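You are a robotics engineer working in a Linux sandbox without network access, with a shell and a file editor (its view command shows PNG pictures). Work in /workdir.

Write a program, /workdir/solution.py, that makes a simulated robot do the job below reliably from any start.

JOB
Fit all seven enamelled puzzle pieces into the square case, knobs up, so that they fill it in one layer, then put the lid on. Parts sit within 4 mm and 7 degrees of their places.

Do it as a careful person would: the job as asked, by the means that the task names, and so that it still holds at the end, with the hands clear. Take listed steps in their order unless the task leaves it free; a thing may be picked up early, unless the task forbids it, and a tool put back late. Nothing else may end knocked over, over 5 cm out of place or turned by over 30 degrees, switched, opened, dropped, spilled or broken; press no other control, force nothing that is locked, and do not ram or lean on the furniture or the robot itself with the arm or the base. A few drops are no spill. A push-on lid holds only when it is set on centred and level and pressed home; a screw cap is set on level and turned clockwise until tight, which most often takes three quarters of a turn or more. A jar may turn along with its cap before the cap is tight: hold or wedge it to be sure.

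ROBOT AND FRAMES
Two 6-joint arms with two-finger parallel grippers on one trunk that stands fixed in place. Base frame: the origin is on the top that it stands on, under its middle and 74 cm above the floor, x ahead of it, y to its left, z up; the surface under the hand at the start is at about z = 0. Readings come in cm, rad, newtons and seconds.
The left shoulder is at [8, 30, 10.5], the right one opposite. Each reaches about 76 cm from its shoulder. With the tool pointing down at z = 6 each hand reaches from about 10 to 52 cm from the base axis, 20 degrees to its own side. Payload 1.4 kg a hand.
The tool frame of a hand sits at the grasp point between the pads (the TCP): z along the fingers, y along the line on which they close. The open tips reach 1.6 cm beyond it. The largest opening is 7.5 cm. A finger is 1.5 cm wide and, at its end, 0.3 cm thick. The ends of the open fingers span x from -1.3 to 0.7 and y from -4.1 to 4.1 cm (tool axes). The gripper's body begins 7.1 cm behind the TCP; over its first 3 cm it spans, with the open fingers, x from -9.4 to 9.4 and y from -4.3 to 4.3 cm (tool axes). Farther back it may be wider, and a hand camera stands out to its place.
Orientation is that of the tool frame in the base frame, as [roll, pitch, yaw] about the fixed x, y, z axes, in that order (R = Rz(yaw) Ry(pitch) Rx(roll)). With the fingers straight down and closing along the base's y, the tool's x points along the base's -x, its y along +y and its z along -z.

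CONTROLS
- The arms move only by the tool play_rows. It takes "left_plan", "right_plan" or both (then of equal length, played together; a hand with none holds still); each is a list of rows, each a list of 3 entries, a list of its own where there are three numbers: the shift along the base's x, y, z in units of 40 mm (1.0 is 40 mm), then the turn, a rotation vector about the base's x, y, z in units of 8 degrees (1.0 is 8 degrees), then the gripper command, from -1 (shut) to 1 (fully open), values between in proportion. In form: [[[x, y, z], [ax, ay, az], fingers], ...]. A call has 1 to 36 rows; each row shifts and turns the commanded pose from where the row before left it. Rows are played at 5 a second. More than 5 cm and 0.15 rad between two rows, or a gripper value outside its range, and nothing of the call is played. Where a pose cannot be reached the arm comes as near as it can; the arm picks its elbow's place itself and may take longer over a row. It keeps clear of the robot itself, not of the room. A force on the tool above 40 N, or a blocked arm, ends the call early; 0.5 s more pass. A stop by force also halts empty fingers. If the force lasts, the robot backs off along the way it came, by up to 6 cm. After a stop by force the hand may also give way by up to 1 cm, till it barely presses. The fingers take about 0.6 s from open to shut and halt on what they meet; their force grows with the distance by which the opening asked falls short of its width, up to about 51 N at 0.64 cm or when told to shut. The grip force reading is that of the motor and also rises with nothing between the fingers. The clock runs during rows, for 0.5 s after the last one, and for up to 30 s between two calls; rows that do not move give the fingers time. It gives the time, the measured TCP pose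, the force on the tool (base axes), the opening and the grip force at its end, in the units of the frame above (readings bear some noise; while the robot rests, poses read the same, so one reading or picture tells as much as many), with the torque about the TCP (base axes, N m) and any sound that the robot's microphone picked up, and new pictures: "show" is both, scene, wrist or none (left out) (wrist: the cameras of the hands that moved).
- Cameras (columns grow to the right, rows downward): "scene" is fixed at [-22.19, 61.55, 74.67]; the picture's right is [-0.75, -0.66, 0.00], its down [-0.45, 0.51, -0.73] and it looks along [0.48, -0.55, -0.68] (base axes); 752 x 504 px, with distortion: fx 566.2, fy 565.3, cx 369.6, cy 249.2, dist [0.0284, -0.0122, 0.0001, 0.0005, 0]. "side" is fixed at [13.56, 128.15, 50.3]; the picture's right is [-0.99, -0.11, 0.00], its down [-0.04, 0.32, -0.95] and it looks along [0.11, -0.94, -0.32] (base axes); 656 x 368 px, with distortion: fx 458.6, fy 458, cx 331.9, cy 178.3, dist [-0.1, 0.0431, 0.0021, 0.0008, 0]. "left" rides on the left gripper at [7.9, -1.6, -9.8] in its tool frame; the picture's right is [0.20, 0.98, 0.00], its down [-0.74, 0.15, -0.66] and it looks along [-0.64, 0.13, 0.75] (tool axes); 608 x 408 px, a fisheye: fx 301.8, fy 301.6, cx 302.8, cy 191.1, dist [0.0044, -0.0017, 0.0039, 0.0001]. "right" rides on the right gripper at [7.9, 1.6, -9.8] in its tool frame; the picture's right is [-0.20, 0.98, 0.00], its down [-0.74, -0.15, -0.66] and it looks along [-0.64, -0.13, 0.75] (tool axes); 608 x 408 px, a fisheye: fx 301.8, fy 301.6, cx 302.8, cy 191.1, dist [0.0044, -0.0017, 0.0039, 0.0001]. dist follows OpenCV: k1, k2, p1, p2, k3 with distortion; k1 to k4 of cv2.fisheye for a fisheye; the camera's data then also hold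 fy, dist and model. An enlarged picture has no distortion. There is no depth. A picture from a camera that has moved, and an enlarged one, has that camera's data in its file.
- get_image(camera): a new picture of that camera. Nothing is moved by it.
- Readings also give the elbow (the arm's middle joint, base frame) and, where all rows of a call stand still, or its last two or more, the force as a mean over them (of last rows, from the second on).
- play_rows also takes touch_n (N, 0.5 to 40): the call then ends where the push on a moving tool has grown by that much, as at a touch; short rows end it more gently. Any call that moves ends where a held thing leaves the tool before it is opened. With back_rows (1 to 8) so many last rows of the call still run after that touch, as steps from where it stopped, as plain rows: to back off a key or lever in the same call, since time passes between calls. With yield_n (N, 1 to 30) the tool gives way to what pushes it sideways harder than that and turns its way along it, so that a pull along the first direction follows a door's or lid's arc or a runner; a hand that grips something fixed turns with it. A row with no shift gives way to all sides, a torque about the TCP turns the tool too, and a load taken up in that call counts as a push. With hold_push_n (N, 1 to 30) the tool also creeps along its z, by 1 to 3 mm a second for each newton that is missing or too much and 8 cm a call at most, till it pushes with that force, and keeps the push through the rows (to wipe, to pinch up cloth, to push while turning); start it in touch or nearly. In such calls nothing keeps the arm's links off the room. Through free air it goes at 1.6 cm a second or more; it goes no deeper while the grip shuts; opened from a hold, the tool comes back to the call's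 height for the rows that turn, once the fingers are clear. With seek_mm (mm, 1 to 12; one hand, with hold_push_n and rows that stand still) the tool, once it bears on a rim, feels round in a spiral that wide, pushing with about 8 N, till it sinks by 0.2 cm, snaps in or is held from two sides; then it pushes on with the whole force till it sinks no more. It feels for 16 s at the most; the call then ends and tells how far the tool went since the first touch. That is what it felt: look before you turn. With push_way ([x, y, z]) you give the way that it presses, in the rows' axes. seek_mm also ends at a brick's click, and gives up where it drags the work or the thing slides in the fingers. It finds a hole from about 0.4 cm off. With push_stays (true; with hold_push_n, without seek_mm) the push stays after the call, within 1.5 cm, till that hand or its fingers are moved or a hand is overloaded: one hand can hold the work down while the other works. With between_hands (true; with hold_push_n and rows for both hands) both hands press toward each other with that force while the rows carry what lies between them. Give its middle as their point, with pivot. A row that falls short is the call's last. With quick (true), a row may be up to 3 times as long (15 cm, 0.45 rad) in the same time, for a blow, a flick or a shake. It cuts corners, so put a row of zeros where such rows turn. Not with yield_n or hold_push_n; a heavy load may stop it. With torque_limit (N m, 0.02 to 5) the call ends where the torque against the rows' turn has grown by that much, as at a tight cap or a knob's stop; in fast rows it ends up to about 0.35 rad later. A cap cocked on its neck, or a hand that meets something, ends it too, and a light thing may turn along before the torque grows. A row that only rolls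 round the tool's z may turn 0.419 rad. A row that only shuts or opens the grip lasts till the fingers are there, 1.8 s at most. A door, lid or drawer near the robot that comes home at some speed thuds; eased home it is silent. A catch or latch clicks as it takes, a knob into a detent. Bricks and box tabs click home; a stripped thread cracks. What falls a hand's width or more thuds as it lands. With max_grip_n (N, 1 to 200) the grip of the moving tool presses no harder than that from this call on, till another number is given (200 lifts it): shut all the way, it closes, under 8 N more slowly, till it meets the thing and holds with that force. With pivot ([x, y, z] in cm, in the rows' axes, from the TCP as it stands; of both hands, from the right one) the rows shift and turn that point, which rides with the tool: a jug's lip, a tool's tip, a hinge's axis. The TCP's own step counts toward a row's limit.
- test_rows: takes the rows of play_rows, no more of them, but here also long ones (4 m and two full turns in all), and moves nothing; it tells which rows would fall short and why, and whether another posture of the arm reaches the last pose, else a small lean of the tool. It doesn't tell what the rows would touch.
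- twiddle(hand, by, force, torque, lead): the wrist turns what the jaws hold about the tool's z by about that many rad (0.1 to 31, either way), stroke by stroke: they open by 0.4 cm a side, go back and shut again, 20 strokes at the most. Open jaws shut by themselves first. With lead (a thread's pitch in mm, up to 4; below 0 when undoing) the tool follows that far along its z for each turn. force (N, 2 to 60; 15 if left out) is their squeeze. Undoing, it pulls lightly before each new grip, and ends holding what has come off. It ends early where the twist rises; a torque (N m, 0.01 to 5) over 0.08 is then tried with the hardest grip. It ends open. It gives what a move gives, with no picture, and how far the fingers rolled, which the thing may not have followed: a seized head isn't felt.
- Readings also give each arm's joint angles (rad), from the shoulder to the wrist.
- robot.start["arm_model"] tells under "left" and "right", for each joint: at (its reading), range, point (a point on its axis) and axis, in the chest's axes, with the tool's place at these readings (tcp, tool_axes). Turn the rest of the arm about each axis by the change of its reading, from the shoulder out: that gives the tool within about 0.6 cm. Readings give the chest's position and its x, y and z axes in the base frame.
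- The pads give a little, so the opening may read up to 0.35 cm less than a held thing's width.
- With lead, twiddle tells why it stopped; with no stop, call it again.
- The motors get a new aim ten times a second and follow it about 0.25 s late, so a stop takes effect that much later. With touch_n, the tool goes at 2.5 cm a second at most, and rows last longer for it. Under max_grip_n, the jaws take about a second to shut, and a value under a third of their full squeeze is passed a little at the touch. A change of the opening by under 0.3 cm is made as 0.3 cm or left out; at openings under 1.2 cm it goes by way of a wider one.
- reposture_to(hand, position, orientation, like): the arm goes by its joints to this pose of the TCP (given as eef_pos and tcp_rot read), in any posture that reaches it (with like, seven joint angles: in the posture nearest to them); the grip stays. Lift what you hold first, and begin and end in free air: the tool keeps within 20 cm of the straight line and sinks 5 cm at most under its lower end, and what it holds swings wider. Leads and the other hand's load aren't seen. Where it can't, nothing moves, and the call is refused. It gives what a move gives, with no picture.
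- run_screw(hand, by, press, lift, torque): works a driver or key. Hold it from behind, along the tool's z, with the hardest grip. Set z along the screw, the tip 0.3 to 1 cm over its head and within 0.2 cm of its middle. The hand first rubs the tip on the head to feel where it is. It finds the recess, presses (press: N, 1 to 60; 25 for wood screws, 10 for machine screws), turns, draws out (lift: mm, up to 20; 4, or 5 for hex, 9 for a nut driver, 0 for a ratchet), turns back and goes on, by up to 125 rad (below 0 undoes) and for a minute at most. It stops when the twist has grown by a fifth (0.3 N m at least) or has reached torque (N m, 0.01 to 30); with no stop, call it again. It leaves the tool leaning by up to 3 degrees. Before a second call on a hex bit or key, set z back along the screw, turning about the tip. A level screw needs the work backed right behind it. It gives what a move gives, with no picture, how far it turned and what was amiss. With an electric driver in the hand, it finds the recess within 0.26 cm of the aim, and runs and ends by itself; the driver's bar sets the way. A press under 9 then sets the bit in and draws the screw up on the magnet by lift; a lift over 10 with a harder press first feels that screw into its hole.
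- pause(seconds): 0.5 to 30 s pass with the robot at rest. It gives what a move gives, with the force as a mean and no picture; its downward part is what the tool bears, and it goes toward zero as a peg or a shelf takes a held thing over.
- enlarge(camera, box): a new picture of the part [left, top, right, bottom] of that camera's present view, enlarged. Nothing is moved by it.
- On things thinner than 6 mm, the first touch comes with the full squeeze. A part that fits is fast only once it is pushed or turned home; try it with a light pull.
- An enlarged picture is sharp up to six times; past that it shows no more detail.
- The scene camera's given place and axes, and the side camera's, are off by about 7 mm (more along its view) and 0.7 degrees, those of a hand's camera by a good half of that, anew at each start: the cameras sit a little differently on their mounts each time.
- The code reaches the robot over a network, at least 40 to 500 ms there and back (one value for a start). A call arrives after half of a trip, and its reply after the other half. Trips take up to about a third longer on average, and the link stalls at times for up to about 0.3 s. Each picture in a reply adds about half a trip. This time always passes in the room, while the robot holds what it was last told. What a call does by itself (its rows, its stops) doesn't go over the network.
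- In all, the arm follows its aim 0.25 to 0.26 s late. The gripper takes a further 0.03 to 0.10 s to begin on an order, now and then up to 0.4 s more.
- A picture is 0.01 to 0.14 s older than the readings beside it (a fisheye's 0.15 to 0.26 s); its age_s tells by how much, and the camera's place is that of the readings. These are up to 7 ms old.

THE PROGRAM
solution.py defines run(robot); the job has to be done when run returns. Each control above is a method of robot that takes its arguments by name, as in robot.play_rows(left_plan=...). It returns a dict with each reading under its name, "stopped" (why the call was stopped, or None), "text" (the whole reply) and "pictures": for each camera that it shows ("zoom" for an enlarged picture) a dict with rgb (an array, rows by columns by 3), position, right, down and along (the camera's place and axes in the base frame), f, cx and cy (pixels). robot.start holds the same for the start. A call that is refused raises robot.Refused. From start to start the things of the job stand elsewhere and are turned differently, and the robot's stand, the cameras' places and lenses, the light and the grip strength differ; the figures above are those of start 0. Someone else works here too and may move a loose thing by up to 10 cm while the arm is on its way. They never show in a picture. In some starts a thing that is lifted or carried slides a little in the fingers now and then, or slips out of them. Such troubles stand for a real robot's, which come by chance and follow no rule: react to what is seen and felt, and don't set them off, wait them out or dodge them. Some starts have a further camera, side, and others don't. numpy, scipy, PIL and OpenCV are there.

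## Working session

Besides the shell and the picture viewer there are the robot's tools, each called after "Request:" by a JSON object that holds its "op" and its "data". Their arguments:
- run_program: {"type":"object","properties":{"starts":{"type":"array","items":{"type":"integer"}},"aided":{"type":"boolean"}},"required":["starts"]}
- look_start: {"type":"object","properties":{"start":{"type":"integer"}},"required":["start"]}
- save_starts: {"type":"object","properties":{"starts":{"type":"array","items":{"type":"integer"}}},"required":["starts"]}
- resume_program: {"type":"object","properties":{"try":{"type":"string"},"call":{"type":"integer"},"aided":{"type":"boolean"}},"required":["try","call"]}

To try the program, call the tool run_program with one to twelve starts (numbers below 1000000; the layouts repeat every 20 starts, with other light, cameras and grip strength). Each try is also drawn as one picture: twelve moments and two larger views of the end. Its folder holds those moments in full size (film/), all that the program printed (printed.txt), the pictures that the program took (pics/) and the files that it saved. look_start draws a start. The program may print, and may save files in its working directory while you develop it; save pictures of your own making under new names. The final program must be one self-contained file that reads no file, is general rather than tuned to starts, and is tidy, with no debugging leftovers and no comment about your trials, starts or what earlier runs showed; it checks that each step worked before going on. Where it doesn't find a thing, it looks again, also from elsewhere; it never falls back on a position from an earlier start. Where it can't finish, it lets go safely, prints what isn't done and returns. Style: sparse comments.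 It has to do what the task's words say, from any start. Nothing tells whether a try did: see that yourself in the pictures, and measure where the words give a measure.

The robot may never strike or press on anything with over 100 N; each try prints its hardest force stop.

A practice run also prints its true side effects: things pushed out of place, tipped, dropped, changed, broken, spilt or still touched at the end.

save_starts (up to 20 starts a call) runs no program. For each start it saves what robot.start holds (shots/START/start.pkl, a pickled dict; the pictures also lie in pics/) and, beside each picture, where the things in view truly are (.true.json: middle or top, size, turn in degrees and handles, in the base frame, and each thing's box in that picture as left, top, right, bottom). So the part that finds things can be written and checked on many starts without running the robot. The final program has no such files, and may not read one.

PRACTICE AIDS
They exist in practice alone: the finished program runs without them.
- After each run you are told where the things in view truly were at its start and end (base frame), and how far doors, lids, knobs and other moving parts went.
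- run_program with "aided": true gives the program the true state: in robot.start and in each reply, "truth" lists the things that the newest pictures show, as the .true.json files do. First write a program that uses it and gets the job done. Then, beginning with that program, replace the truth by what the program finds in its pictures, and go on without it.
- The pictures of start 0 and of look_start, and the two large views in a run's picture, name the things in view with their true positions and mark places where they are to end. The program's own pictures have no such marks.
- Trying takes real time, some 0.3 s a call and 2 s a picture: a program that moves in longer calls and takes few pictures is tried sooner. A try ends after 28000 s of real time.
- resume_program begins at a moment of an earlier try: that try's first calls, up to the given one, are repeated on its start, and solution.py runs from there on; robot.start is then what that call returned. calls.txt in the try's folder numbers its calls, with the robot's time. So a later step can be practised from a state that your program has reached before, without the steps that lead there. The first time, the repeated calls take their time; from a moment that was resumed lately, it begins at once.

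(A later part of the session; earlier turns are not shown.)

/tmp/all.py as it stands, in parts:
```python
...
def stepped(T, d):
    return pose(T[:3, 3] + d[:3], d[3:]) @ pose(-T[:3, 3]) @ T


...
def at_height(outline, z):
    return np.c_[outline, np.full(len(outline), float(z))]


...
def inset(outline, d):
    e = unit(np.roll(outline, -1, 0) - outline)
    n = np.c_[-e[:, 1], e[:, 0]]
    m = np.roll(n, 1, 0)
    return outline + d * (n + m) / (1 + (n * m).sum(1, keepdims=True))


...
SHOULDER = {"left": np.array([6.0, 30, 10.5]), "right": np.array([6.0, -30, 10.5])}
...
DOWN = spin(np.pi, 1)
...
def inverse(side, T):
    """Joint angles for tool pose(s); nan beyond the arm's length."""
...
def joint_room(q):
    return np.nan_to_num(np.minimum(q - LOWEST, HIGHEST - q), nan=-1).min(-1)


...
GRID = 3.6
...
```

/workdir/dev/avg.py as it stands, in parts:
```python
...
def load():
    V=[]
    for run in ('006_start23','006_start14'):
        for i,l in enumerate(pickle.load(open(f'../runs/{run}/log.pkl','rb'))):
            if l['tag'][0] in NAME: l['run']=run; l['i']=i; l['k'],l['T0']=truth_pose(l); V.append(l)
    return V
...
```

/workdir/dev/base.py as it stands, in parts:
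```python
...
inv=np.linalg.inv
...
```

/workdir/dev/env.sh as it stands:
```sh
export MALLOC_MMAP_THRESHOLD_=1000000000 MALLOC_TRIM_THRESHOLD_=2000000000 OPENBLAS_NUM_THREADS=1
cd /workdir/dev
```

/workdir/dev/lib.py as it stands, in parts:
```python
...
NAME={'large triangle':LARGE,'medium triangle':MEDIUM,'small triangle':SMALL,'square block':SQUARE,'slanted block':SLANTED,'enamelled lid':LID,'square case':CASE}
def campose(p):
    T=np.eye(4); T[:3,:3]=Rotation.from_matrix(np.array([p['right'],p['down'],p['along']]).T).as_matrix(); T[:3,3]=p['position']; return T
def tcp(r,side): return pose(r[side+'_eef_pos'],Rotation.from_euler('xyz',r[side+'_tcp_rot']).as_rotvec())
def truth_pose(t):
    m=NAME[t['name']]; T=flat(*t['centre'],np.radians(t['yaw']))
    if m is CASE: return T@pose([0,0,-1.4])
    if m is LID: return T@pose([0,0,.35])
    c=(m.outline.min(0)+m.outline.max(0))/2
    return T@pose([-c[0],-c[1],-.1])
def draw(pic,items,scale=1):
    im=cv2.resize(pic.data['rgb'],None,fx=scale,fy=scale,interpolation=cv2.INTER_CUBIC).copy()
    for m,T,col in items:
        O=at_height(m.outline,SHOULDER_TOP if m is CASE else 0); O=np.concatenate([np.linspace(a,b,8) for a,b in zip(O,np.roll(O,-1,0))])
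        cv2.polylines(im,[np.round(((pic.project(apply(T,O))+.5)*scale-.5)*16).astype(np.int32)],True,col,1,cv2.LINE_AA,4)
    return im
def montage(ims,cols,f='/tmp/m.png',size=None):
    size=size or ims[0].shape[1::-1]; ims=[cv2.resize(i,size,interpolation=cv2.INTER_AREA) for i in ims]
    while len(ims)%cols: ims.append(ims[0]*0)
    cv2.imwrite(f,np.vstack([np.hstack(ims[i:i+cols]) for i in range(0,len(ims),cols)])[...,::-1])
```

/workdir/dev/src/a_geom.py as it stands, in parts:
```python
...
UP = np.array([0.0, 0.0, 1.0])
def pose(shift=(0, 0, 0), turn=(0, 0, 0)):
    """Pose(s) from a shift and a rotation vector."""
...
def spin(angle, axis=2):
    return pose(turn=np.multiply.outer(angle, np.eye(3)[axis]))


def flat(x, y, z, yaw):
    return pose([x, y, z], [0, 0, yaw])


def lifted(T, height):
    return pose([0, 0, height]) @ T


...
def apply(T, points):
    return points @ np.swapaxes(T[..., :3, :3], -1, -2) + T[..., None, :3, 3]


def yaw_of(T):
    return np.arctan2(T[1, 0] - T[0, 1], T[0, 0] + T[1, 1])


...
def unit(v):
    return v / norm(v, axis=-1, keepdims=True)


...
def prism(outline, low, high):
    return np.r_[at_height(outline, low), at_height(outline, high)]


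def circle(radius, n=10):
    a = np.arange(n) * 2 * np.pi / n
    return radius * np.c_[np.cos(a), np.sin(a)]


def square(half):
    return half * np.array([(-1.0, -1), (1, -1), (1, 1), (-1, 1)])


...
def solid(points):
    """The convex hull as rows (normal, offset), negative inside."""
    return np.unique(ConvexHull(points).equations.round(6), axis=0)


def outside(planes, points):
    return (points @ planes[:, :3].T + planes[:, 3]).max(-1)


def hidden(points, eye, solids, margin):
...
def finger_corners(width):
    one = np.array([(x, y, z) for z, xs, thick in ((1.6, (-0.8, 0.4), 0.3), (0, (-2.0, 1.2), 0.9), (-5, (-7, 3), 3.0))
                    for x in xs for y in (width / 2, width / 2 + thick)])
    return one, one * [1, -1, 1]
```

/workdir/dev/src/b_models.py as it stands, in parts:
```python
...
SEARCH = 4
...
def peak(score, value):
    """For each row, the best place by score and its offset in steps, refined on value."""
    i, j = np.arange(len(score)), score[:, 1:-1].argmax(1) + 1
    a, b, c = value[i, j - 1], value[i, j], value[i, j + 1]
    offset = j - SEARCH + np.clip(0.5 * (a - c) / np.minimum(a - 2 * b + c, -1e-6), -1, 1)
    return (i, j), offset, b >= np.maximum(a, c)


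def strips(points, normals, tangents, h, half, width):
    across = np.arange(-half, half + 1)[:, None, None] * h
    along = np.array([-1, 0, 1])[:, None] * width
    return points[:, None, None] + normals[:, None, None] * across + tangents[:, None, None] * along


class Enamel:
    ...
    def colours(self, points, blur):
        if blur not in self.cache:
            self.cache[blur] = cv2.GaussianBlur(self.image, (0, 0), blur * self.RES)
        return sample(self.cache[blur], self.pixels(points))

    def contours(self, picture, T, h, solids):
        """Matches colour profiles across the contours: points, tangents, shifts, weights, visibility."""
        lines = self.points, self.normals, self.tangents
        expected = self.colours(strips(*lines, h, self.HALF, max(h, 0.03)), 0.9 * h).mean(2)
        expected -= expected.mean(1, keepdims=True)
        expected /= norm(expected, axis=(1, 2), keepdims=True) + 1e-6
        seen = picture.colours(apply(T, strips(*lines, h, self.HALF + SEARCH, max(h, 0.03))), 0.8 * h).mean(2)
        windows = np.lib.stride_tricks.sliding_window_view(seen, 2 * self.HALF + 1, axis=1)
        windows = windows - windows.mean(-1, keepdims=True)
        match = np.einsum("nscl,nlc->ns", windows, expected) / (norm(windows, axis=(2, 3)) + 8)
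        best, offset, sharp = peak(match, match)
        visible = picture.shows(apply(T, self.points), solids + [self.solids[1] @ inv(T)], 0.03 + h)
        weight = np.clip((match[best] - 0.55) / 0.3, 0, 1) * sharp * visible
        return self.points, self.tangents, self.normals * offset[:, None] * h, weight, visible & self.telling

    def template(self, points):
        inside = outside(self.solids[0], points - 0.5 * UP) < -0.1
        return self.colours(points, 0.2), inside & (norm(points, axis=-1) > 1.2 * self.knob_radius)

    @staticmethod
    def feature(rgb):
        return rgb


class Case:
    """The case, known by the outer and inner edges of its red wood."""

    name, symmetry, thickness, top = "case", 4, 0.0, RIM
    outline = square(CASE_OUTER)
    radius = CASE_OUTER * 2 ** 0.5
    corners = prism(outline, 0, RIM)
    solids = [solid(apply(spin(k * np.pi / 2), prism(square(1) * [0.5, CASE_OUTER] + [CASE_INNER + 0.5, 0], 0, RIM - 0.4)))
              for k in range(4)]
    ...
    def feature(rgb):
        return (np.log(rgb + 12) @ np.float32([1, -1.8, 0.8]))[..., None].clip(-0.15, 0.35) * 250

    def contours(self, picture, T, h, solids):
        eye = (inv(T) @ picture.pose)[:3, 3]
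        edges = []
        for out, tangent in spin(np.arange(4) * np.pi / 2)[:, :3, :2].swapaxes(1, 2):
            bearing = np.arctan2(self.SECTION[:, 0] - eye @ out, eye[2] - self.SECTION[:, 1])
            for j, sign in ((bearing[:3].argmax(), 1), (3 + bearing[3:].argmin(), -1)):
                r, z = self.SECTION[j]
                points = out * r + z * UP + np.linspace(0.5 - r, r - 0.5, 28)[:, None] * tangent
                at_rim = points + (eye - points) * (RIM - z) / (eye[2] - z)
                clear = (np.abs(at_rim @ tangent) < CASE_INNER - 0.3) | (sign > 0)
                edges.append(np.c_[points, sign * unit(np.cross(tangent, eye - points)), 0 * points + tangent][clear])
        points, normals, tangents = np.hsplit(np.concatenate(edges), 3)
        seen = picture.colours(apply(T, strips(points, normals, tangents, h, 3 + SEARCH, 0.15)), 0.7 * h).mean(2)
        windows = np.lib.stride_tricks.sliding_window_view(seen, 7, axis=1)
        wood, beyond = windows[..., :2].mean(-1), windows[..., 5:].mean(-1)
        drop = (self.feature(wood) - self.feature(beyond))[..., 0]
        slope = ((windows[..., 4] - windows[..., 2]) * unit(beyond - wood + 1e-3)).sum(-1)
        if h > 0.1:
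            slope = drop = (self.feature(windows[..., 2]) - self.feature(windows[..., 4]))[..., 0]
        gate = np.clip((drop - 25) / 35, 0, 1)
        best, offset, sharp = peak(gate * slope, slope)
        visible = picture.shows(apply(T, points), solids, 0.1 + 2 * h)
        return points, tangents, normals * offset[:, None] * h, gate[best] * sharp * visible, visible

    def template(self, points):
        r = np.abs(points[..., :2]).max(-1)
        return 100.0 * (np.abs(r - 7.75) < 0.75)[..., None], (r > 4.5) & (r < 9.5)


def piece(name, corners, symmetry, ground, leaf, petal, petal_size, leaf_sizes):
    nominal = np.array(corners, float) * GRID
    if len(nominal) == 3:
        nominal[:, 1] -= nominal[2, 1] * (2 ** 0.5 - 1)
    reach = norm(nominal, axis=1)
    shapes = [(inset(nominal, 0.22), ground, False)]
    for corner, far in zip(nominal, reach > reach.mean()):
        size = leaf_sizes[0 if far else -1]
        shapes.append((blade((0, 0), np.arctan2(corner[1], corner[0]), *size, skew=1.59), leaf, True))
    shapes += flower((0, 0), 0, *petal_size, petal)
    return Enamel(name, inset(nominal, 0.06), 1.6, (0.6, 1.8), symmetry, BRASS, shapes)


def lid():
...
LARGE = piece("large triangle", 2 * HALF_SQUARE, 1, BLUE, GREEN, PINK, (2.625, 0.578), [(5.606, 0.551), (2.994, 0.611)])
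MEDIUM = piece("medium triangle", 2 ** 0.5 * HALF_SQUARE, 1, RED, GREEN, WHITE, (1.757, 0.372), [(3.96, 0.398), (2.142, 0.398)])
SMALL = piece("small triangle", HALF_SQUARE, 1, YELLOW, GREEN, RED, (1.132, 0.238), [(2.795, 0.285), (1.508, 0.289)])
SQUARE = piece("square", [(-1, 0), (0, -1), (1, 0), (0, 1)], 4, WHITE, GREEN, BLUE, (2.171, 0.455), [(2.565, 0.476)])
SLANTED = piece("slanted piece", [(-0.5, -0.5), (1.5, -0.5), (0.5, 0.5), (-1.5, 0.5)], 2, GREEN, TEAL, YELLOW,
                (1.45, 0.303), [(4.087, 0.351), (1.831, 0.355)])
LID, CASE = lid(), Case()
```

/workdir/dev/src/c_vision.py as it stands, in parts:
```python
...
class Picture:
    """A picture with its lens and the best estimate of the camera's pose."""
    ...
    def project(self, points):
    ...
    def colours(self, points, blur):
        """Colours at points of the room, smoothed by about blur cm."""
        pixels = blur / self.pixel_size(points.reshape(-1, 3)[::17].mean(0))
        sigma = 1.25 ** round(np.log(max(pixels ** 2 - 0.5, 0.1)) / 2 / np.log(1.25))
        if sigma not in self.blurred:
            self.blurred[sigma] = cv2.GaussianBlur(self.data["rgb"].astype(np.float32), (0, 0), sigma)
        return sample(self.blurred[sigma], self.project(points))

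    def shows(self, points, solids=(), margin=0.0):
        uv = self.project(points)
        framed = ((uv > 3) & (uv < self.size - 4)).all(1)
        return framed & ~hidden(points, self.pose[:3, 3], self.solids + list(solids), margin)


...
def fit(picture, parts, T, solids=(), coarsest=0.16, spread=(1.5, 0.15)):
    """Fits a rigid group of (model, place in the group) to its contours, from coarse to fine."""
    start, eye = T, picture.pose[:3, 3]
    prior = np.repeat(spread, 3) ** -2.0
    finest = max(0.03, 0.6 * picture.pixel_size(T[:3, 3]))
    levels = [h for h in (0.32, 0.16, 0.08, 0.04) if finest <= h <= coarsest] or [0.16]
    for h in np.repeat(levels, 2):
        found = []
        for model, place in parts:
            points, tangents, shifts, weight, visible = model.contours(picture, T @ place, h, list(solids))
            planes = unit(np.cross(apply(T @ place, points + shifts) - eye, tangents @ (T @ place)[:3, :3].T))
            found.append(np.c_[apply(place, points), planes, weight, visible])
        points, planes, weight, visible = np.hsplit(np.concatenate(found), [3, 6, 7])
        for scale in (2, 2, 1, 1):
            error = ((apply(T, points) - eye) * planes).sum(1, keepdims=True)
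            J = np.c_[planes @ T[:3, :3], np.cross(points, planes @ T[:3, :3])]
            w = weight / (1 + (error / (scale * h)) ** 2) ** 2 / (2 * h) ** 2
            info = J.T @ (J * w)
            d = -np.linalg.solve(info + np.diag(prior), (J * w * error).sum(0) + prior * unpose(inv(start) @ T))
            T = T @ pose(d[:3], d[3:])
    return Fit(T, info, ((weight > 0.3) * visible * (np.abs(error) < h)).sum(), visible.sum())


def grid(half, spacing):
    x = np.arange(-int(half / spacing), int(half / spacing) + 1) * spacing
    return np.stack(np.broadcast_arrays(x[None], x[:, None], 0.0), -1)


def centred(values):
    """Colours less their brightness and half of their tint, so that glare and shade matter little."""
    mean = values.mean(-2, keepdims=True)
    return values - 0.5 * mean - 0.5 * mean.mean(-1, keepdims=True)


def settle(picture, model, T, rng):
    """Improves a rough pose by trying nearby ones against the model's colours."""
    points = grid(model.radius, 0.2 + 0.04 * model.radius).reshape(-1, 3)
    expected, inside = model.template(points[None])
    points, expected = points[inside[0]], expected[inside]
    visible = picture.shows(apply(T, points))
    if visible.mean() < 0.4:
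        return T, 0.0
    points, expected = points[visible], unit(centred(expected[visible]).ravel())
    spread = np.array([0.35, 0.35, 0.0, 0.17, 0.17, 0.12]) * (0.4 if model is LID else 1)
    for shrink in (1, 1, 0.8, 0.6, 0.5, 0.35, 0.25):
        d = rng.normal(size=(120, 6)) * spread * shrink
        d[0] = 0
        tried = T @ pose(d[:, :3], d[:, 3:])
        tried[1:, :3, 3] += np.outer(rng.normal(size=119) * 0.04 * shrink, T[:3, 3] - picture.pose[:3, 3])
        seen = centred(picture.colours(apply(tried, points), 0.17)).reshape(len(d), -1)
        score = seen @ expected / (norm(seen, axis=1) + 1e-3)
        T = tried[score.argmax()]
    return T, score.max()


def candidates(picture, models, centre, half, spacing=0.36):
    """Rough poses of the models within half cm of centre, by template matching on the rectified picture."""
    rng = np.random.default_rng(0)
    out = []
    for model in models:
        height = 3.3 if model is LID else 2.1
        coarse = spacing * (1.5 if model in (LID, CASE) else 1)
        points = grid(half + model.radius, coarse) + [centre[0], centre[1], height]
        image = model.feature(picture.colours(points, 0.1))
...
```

View /tmp/m.png

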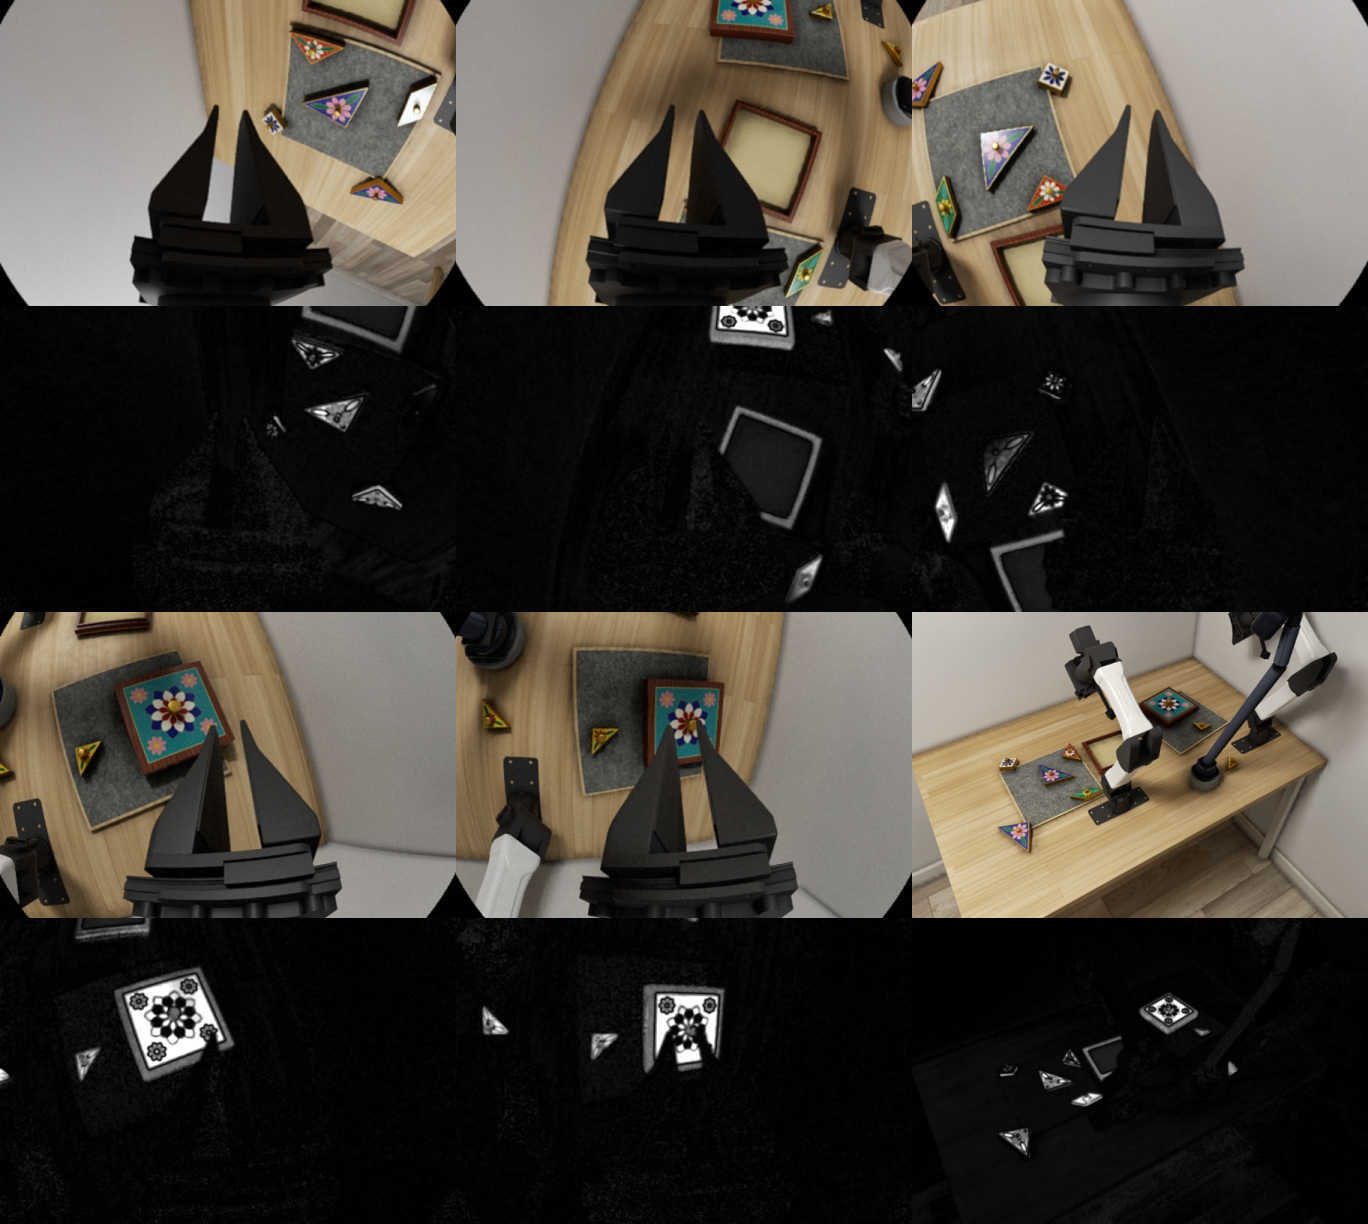

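```bash
. /workdir/dev/env.sh; python - <<'E'
s=open('src/c_vision.py').read()
s=s[:s.index('def grid(')]+'''def grid(half, spacing):
    x = np.arange(-int(half / spacing), int(half / spacing) + 1) * spacing
    return np.stack(np.broadcast_arrays(x[None], x[:, None], 0.0), -1)


def peaks(score, least, count):
    tops = np.argwhere((score == cv2.dilate(score, np.ones((7, 7), np.uint8))) & (score > least))
    return sorted(map(tuple, tops), key=lambda at: -score[at])[:count]


class Overview:
    """A picture laid flat over the table, to find places worth a closer look."""

    SPACING = 0.5
    POINTS = grid(75, SPACING)[:, 55:205] + [55, 0, 2.2]

    def __init__(self, picture):
        self.picture, self.rgb = picture, picture.colours(self.POINTS, 0.12)
        points = self.POINTS.reshape(-1, 3)
        steep = unit(picture.pose[:3, 3] - points)[:, 2] > 0.35
        steep[steep] = picture.shows(points[steep])
        self.visible = steep.reshape(self.POINTS.shape[:2])

    def free(self, solids):
        points, free = self.POINTS[self.visible], self.visible.copy()
        free[free] = ~hidden(points - 3 * unit(points - self.picture.pose[:3, 3]) * -1, self.picture.pose[:3, 3], solids, 0.7)
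        return free

    def frames(self, solids):
        """Poses of square frames of red wood: the case or the lid."""
        wood = np.float32(redness(self.rgb).clip(0) * self.free(solids))
        yaws, scores = np.arange(9) * np.pi / 18, []
        for yaw in yaws:
            r = np.abs(apply(spin(-yaw), grid(13, self.SPACING))).max(-1)
            ring, beside = np.abs(r - 7.8) < 0.9, np.abs(r - 7.8) < 2.5
            scores.append(cv2.filter2D(wood, -1, ring / ring.sum() - 0.5 * beside / beside.sum()))
        best, which = np.max(scores, 0), np.argmax(scores, 0)
        return [flat(*self.POINTS[at][:2], 0, yaws[which[at]]) for at in peaks(best, 0.2, 3)]

    def blobs(self, solids):
        """Points where the colour is none of the greys and tans of table and felt."""
        log = np.log(self.rgb + 25)
        tint, tan = log[..., ::2] - log[..., 1:2], np.array([0.5, -0.87])
        odd = norm(tint - (tint @ tan).clip(-0.1, 0.6)[..., None] * tan, axis=-1)
        odd = (odd - np.median(odd[self.visible]) - 0.08).clip(0, 0.2) * 5 * self.free(solids)
        odd = cv2.GaussianBlur(np.float32(odd), (0, 0), 1.3 / self.SPACING)
        return [self.POINTS[at] for at in peaks(odd, 0.06, 12)]


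def centred(values):
    """Colours less their brightness and half of their tint, so that glare and shade matter little."""
    mean = values.mean(-2, keepdims=True)
    return (values - 0.5 * mean - 0.5 * mean.mean(-1, keepdims=True)).reshape(*values.shape[:-2], -1)


def likeness(picture, model, poses, spacing):
    """How well the picture's colours match the model's at each of the poses."""
    points = grid(model.radius + spacing, spacing).reshape(-1, 3)
    points = points[(outside(model.solids[0], points - UP / 2) < -0.1) & (norm(points, axis=1) > model.knob_radius)]
    seen = centred(picture.colours(apply(poses, points), spacing / 2))
    expected = centred(model.colours(points[None], spacing / 2))[0]
    return seen @ unit(expected) / (norm(seen, axis=1) + 10)


def settle(picture, model, T, spread):
    """Improves a rough pose by trying nearby ones."""
    rng = np.random.default_rng(0)
    for shrink in (1, 1, 0.8, 0.6, 0.5, 0.35, 0.25):
        d = rng.normal(size=(120, 7)) * np.array([0.35, 0.35, 0, 0.17, 0.17, 0.12, 0.025]) * spread * shrink
        d[0] = 0
        tried = pose(d[:, 6:] * (T - picture.pose)[:3, 3]) @ T @ pose(d[:, :3], d[:, 3:6])
        score = likeness(picture, model, tried, 0.15 + 0.04 * model.radius)
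        T = tried[score.argmax()]
    return score.max(), T


def identify(picture, spot, models):
    """The model and fit of the piece that lies near the spot, or None."""
    guesses = []
    for model in models:
        shifts = grid(1.0 + 0.3 * model.radius, 0.25 + 0.07 * model.radius).reshape(-1, 1, 3) + spot
        yaws = np.arange(0, 2 * np.pi / model.symmetry - 0.01, np.pi / 12)
        poses = pose(shifts, yaws[:, None] * UP)
        score = likeness(picture, model, poses.reshape(-1, 4, 4), 0.25 + 0.06 * model.radius).reshape(poses.shape[:2])
        by_yaw = score.max(0)
        for j in np.flatnonzero((by_yaw >= np.roll(by_yaw, 1)) & (by_yaw >= np.roll(by_yaw, -1))):
            guesses.append((by_yaw[j], model, poses[score[:, j].argmax(), j]))
    guesses = [(model, *settle(picture, model, T, 1)) for _, model, T in sorted(guesses, key=lambda g: -g[0])[:7]]
    fits = [(model, fit(picture, [(model, np.eye(4))], T)) for model, score, T in sorted(guesses, key=lambda g: -g[1])[:3]
            if score > 0.45]
    return max((f for f in fits if f[1].good), key=lambda f: f[1].quality, default=None)


def identify_frame(picture, T, groups):
    """The model and fit of the lid or, given as one of the groups, the case at the rough pose T, or None."""
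    fits = []
    for parts in groups:
        model = parts[0][0]
        start = settle(picture, LID, lifted(T, 3.2), 0.6)[1] if model is LID else T
        for _ in range(2):
            found = fit(picture, parts, start, coarsest=0.32)
            start = found.pose
        fits.append((model, found))
    return max((f for f in fits if f[1].good), key=lambda f: f[1].matched, default=None)


'''
s=s.replace("points - 3 * unit(points - self.picture.pose[:3, 3]) * -1, self.picture.pose[:3, 3]","points + 4 * unit(points - eye), eye").replace("points, free = self.POINTS[self.visible], self.visible.copy()","points, free, eye = self.POINTS[self.visible], self.visible.copy(), self.picture.pose[:3, 3]")
open('src/c_vision.py','w').write(s)
s=open('src/b_models.py').read()
a=s.index("    def template(self, points):\n        inside"); b=s.index("class Case:")
s=s[:a].rstrip()+'''


def redness(rgb):
    """About 1 on the red wood of case and lid, in shade and sheen alike; 0 or less on table, felt and brass."""
    return (np.log(rgb + 12) @ np.float32([1, -1.8, 0.8])).clip(-0.15, 0.35) / 0.35


'''+s[b:]
a=s.index("    @staticmethod\n    def feature"); b=s.index("    def contours(self, picture, T, h, solids):\n        eye")
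s=s[:a]+s[b:]
a=s.index("\n    def template(self, points):\n        r ="); b=s.index("\n\ndef piece(")
s=s[:a]+s[b:]
s=s.replace("(self.feature(wood) - self.feature(beyond))[..., 0]","redness(wood) - redness(beyond)").replace("(self.feature(windows[..., 2]) - self.feature(windows[..., 4]))[..., 0]","redness(windows[..., 2]) - redness(windows[..., 4])").replace("(drop - 25) / 35","(drop - 0.3) / 0.4")
open('src/b_models.py','w').write(s)
s=open('src/a_geom.py').read()
s=s.replace('''    return one, one * [1, -1, 1]
''','''    return one, one * [1, -1, 1]


def hand_solids(T, width):
    body = prism(square(1) * [6.2, 4.3] - [3.2, 0], -18, -5.5)
    return [solid(corners) @ inv(T) for corners in (*finger_corners(width), body)]
''')
open('src/a_geom.py','w').write(s)
E
cat > t_det.py <<'E'
from lib import *
P=[LARGE,MEDIUM,SMALL,SQUARE,SLANTED]; I=np.eye(4); ims=[]
for run in sys.argv[2:]:
    L=pickle.load(open(f'../runs/009_start{run}/log.pkl','rb')); tot={}
    for i,l in enumerate(L):
        if i in(5,11): continue
        pic=Picture(l['pic'],campose(l['pic']),hand_solids(tcp(l['read'],l['side']),1.5) if 'read' in l else [])
        t0=time.time(); O=Overview(pic); S=[]; found=[]; fails=[]
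        for T in O.frames(S):
            r=identify_frame(pic,T,[[(LID,I)],[(CASE,I)]])
            if r: found.append(r); S+=[solid(apply(r[1].pose,r[0].corners))]
            else: fails.append(T[:3,3])
        for spot in O.blobs(S):
            if any(outside(s,spot*[1,1,0]+[0,0,f.pose[2,3]-.5])<1 for s,(m,f) in zip(S,found)): continue
            r=identify(pic,spot,P)
            if r: found.append(r); S+=[solid(apply(r[1].pose,r[0].corners))]
            else: fails.append(spot)
        TT=[(NAME[t['name']],truth_pose(t)) for t in l['truth'] if t['name'] in NAME]
        txt=''
        for m,f in found:
            e=min([(norm(T[:2,3]-f.pose[:2,3]),abs((np.degrees(yaw_of(f.pose)-yaw_of(T))+180/m.symmetry)%(360/m.symmetry)-180/m.symmetry),*T[:2,3].round()) for mm,T in TT if mm is m] or [(99,99,0,0)])
            if e[0]>7 or e[1]>12: txt+=' BAD%d:%s q%.2f e%.0f y%.0f'%(i,m.name[:3],f.quality,e[0],e[1])
            else: tot.setdefault((m.name[:3],int(e[2]),int(e[3])),[]).append(f.quality)
        if txt: print(run,txt)
        im=draw(pic,[(m,f.pose,(0,255,0)) for m,f in found])
        for s in fails: cv2.circle(im,tuple(pic.project(s).round().astype(int)),8,(255,0,255),2)
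        ims.append(im); tot.setdefault('t',[]).append(time.time()-t0)
    print(run,'t%.1f'%np.mean(tot.pop('t')),len(tot),' '.join('%s:%s'%(k[0],','.join('%d'%(100*q) for q in v)) for k,v in sorted(tot.items())))
pickle.dump(ims,open(f'/tmp/ims{sys.argv[1]}.pkl','wb'))
E
python t_det.py 1 102 104 105 > /tmp/o1 2>&1 & python t_det.py 2 107 108 111 > /tmp/o2 2>&1; wait; cat /tmp/o1 /tmp/o2; python -c "
from lib import *
ims=pickle.load(open('/tmp/ims1.pkl','rb')); montage(ims[22:33]+ims[10:11],3,size=(500,336))"
```

```text
102 t2.3 9 cas:61,62,88,88,70 lar:70 lar:78 lid:97,92,87,98 med:61 sla:62 sma:67,59,73 sma:83 squ:100,100,100
104 t1.9 8 cas:69 lar:58,80 lar:78,72 lid:61,90,87,87 med:50 sla:50,53 sma:58 squ:100,100
105 t2.1 8 cas:74,79,69 lar:64,93 lar:51,50,52 lid:97,98,97,97 sla:54 sma:61,63 sma:77 squ:100,100
107  BAD4:lar q0.53 e1 y135
107 t2.2 7 cas:77,81 lar:63,77 lar:66 lid:95,95,86,92,79 sla:66 sma:66,65 squ:100,99
108 t1.9 6 cas:81 lar:71 lar:64,57 lid:94,91,99,95,99 sma:80,60,55 squ:99,100
111 t2.1 7 cas:75 lar:68,85,60 lar:60,55 lid:94,94,95,88,88 sla:53 sma:60 squ:98
```

View /tmp/m.png

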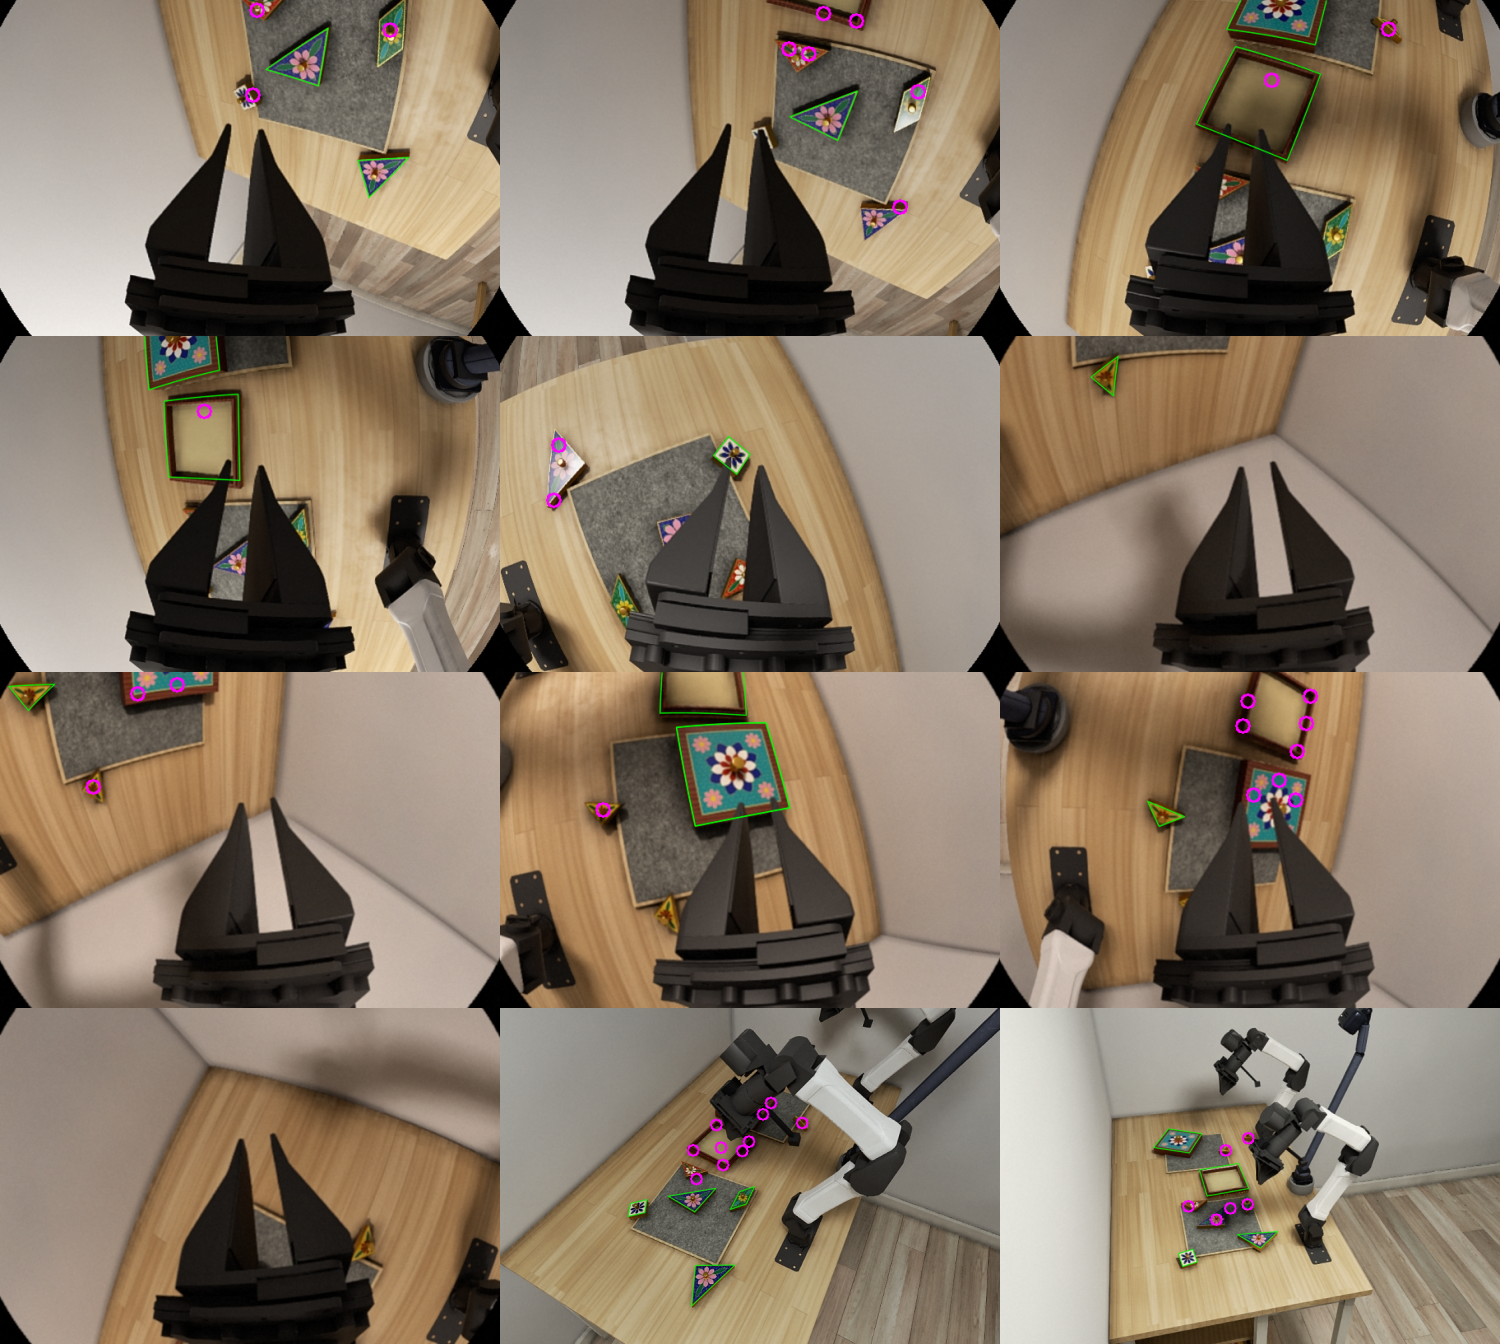

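```bash
. /workdir/dev/env.sh; cat > t_plan.py <<'E'
from lib import *
import json
from scipy.optimize import linear_sum_assignment
def layout(s):
    out={}
    for f in glob.glob(f'../shots/{s}/pics/*.true.json'):
        for t in json.load(open(f))['things']: out[t['name'],tuple(t['centre'])]=t
    L=list(out.values()); B=[flat(*t['centre'],np.radians(t['yaw'])) for t in L if 'board' in t['name']]; R=[]
    for t in L:
        if t['name'] not in NAME: continue
        T=truth_pose(t)
        if t['tilt']:
            b=min(B,key=lambda b:np.abs((inv(b)@T)[:2,3]).max()); c=(inv(b)@T)[:2,3]; k=np.abs(c).argmax(); n=b[:3,k]*np.sign(c[k])
            T=stepped(T,np.r_[0,0,0,np.cross(UP,n)*np.radians(t['tilt'])])
        R.append((NAME[t['name']],T))
    return R
def slot(model,corners):
    C=np.array(corners,float)*GRID*[-1,1]
    for yaw in np.arange(8)*np.pi/4:
        O=apply(spin(yaw),at_height(inset(model.outline,-.06),0))[:,:2]; d=C.mean(0)-O.mean(0)
        if norm((O+d)[:,None]-C,axis=2).min(1).max()<.05: return model,flat(*d,2.5,yaw)
SL=[slot(*a) for a in ((LARGE,[(-2,-2),(0,0),(-2,2)]),(LARGE,[(-2,2),(0,0),(2,2)]),(MEDIUM,[(0,-2),(2,-2),(2,0)]),(SLANTED,[(-2,-2),(0,-2),(1,-1),(-1,-1)]),(SMALL,[(2,2),(1,1),(2,0)]),(SQUARE,[(0,0),(1,-1),(2,0),(1,1)]),(SMALL,[(0,0),(-1,-1),(1,-1)]))]
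if __name__=='__main__':
  print([(m.name[:3],T[:2,3],round(np.degrees(yaw_of(T)))) for m,T in SL])
  for leans in ((0,8,16,-8),(0,7,14,21,28,-7,-14)):
    A=np.array([(p,l) for p in np.radians(np.arange(0,360,7.5)) for l in np.radians(leans)])
    G=spin(A[:,0])@pose([0,0,1.])@spin(A[:,1],1)@DOWN@pose([.2,0,-.9])
    box=np.array([(x,y,-8.5) for x in(-9.4,0,9.4) for y in(-4.3,4.3)])
    def room(side,T,h):
        H=T@G; r=np.minimum(joint_room(inverse(side,H)),joint_room(inverse(side,lifted(H,h)))); B=apply(H,box)
        for c in ((6,30),(6,-30),(0,0)): r[norm(B[...,:2]-c,axis=-1).min(1)<7]=-1
        return r
    def best(m,T,goal,h=2.4):
        return max((np.minimum(room(s,T,1.5),room(s,goal@spin(j*2*np.pi/m.symmetry),h)).max(),s[0]) for s in SHOULDER for j in range(m.symmetry))
    for s in range(20):
        R=layout(s); case=[T for m,T in R if m is CASE][0]; P=[(m,T) for m,T in R if m not in(CASE,LID)]; res=[]
        for k in range(4):
            M=np.array([[best(m,T,case@spin(k*np.pi/2)@S)[0] if m is mm else -99 for m,T in P] for mm,S in SL])
            i,j=linear_sum_assignment(-(np.minimum(M,.2)+(M>.07))); res.append(((M[i,j]>.07).sum(),M[i,j].min(),M[i,j]))
        r=max(res,key=lambda r:r[:2]); l=best(LID,[T for m,T in R if m is LID][0],lifted(case,2.9),3)
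        if r[0]<7 or l[0]<.12 or r[1]<.12: print(s,r[2],'lid %.2f'%l[0],[ (m.name[:3],round(max(room(sd,T,1.5).max() for sd in SHOULDER),2)) for m,T in P if max(room(sd,T,1.5).max() for sd in SHOULDER)<.12])
    print()
E
python t_plan.py
```

```text
[('lar', array([4.22, 0.  ]), 90), ('lar', array([0.  , 4.22]), 180), ('med', array([-5.09, -5.09]), 135), ('sla', array([ 1.8, -5.4]), 0), ('sma', array([-5.71,  3.6 ]), -90), ('squ', array([-3.6,  0. ]), 0), ('sma', array([ 0.  , -2.11]), 0)]
0 [0.26 0.25 0.02 0.36 0.23 0.28 0.39] lid 0.30 [('med', np.float64(0.02))]
1 [0.34 0.44 0.09 0.32 0.44 0.35 0.42] lid 0.35 [('med', np.float64(0.09))]
4 [ 0.27  0.14  0.33  0.56  0.56 -0.01  0.52] lid 0.14 [('squ', np.float64(0.09))]
5 [0.36 0.23 0.47 0.46 0.3  0.05 0.14] lid -0.03 [('squ', np.float64(0.05))]
8 [ 0.45  0.34  0.41  0.48  0.31 -0.53  0.43] lid -0.34 [('squ', np.float64(-0.53))]
9 [0.38 0.57 0.4  0.53 0.42 0.42 0.54] lid 0.08 []
11 [ 0.16  0.21 -0.73  0.54  0.32 -0.6   0.49] lid 0.42 [('med', np.float64(-0.73)), ('squ', np.float64(0.06))]
15 [ 0.07 -0.23  0.31  0.56  0.5   0.08  0.54] lid 0.06 []

4 [0.46 0.22 0.39 0.66 0.64 0.07 0.63] lid 0.28 []
8 [ 0.59  0.47  0.42  0.63  0.44 -0.06  0.54] lid -0.03 [('squ', np.float64(-0.06))]
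11 [ 0.15  0.3  -0.14  0.61  0.6  -0.13  0.62] lid 0.57 [('med', np.float64(-0.14))]
15 [0.12 0.19 0.36 0.67 0.61 0.13 0.68] lid 0.23 []
```

```bash
. /workdir/dev/env.sh; python - <<'E'
s=open('src/b_models.py').read()
a=s.index("        lines = self.points, self.normals, self.tangents"); b=s.index("        best, offset, sharp = peak(match, match)")
s=s[:a]+'''        lines = self.points, self.normals, self.tangents
        own = strips(*lines, h, self.HALF, h)
        mask = (outside(self.solids[0], own[:, :, 1] - UP / 2) < h) & (norm(own[:, :, 1], axis=-1) > self.knob_radius)

        def varying(profiles):
            m = mask[:, None, None]
            return (profiles - (profiles * m).sum(-1, keepdims=True) / m.sum(-1, keepdims=True)) * m

        expected = varying(self.colours(own, 0.9 * h).mean(2).swapaxes(1, 2)[:, None])
        seen = picture.colours(apply(T, strips(*lines, h, self.HALF + SEARCH, h)), 0.9 * h).mean(2)
        windows = varying(np.lib.stride_tricks.sliding_window_view(seen, 2 * self.HALF + 1, axis=1))
        match = (windows * expected).sum((2, 3)) / (norm(windows, axis=(2, 3)) + 8) / (norm(expected, axis=(2, 3)) + 1)
'''+s[b:]
open('src/b_models.py','w').write(s)
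s=open('src/c_vision.py').read()
s=s.replace("pixels ** 2 - 0.5, 0.1","pixels ** 2 - 1.0, 0.1").replace("max(0.03, 0.6 * picture","max(0.03, 0.8 * picture")
open('src/c_vision.py','w').write(s)
E
python t_det.py 1 102 104 105 > /tmp/o1 2>&1 & python t_det.py 2 107 108 111 > /tmp/o2 2>&1; wait; cat /tmp/o1 /tmp/o2
cat > t_q.py <<'E'
from lib import *
I=np.eye(4); R={}; ims=[]; seen={}
for run in ('006_start23','006_start14'):
    for i,l in enumerate(pickle.load(open(f'../runs/{run}/log.pkl','rb'))):
        m=NAME.get(l['tag'][0])
        if m in (None,CASE,LID): continue
        t=min([t for t in l['truth'] if t['name']==l['tag'][0]],key=lambda t:norm(np.array(t['centre'])-l['tag'][1]))
        pic=Picture(l['pic'],campose(l['pic']),hand_solids(tcp(l['read'],l['side']),l['read'][l['side']+'_width']))
        t0=time.time(); r=identify(pic,truth_pose(t)[:3,3]*[1,1,0]+[0,0,2.2],[LARGE,MEDIUM,SMALL,SQUARE,SLANTED]); dt=time.time()-t0
        ok=r and r[0] is m and abs((np.degrees(yaw_of(r[1].pose))-t['yaw']+180/m.symmetry)%(360/m.symmetry)-180/m.symmetry)<10
        key=m.name,'dist' in l['pic']; R.setdefault(key,[]).append(int(100*r[1].quality)*(1 if ok else -1) if r else 0)
        if ok and not key[1] and seen.setdefault(m.name,0)<2 and i%3==0:
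            seen[m.name]+=1; P,_,S,w,v=m.contours(pic,r[1].pose,.04,[]); im=pic.data['rgb'].copy()
            for uv,ww,vv in zip(pic.project(apply(r[1].pose,P)),w,v):
                if vv: cv2.circle(im,tuple(uv.round().astype(int)),2,(0,255,0) if ww>.3 else (255,0,255),-1)
            ims.append(im)
for k in sorted(R): print(k,sorted(R[k]))
print(dt); montage(ims[:8],4,size=(380,380))
E
python t_q.py
```

```text
102  BAD0:lar q0.51 e1 y130
102 t1.9 9 cas:63,62,88,88,70 lar:68 lar:89,83 lid:96,91,98,98 med:75,62,63,72 sla:78,86,55 sma:68,60,72 sma:84,69 squ:100,100,100
104 t2.1 9 cas:69 lar:82,90 lar:91,93,87,78 lid:61,91,86,99 med:55,65,66,55 sla:69,77,80 sma:68,62 sma:59 squ:100,100
105 t2.1 9 cas:74,80,70,79 lar:88,91 lar:77,82,74 lid:96,97,97,97 med:73,58 sla:79,64 sma:59,80 sma:61,65 squ:100,100
107  BAD1:lar q0.58 e1 y133
107 t2.1 8 cas:77,81 lar:60,94 lar:83,77 lid:95,94,96,93,99 med:65,67,51 sla:75,80 sma:71,60,71 squ:100,100
108 t1.8 9 cas:82,81 lar:76 lar:75,94,59 lid:94,90,99,94,99 med:70,68,50 sla:89 sma:66,55 sma:56,66,69,74 squ:100,100
111  BAD1:lar q0.55 e2 y134
111 t2.3 9 cas:75 lar:96,92,65,59 lar:84,57,69 lid:95,95,95,95,100 med:56 sla:67,77,83,68 sma:62 sma:77,63,66 squ:100
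('large triangle', False) [79, 82, 83, 84, 84, 84, 87, 91]
('medium triangle', False) [61, 64, 65, 65, 72, 72, 74, 77]
('slanted piece', False) [0, 0, 0, 70, 76, 81, 83, 99]
('small triangle', False) [0, 53, 59, 69, 71, 71, 80, 86, 86, 87, 89, 94, 95, 97, 99, 100]
('square', False) [0, 0, 67, 72, 95, 100, 100, 100]
0.5941464900970459
```

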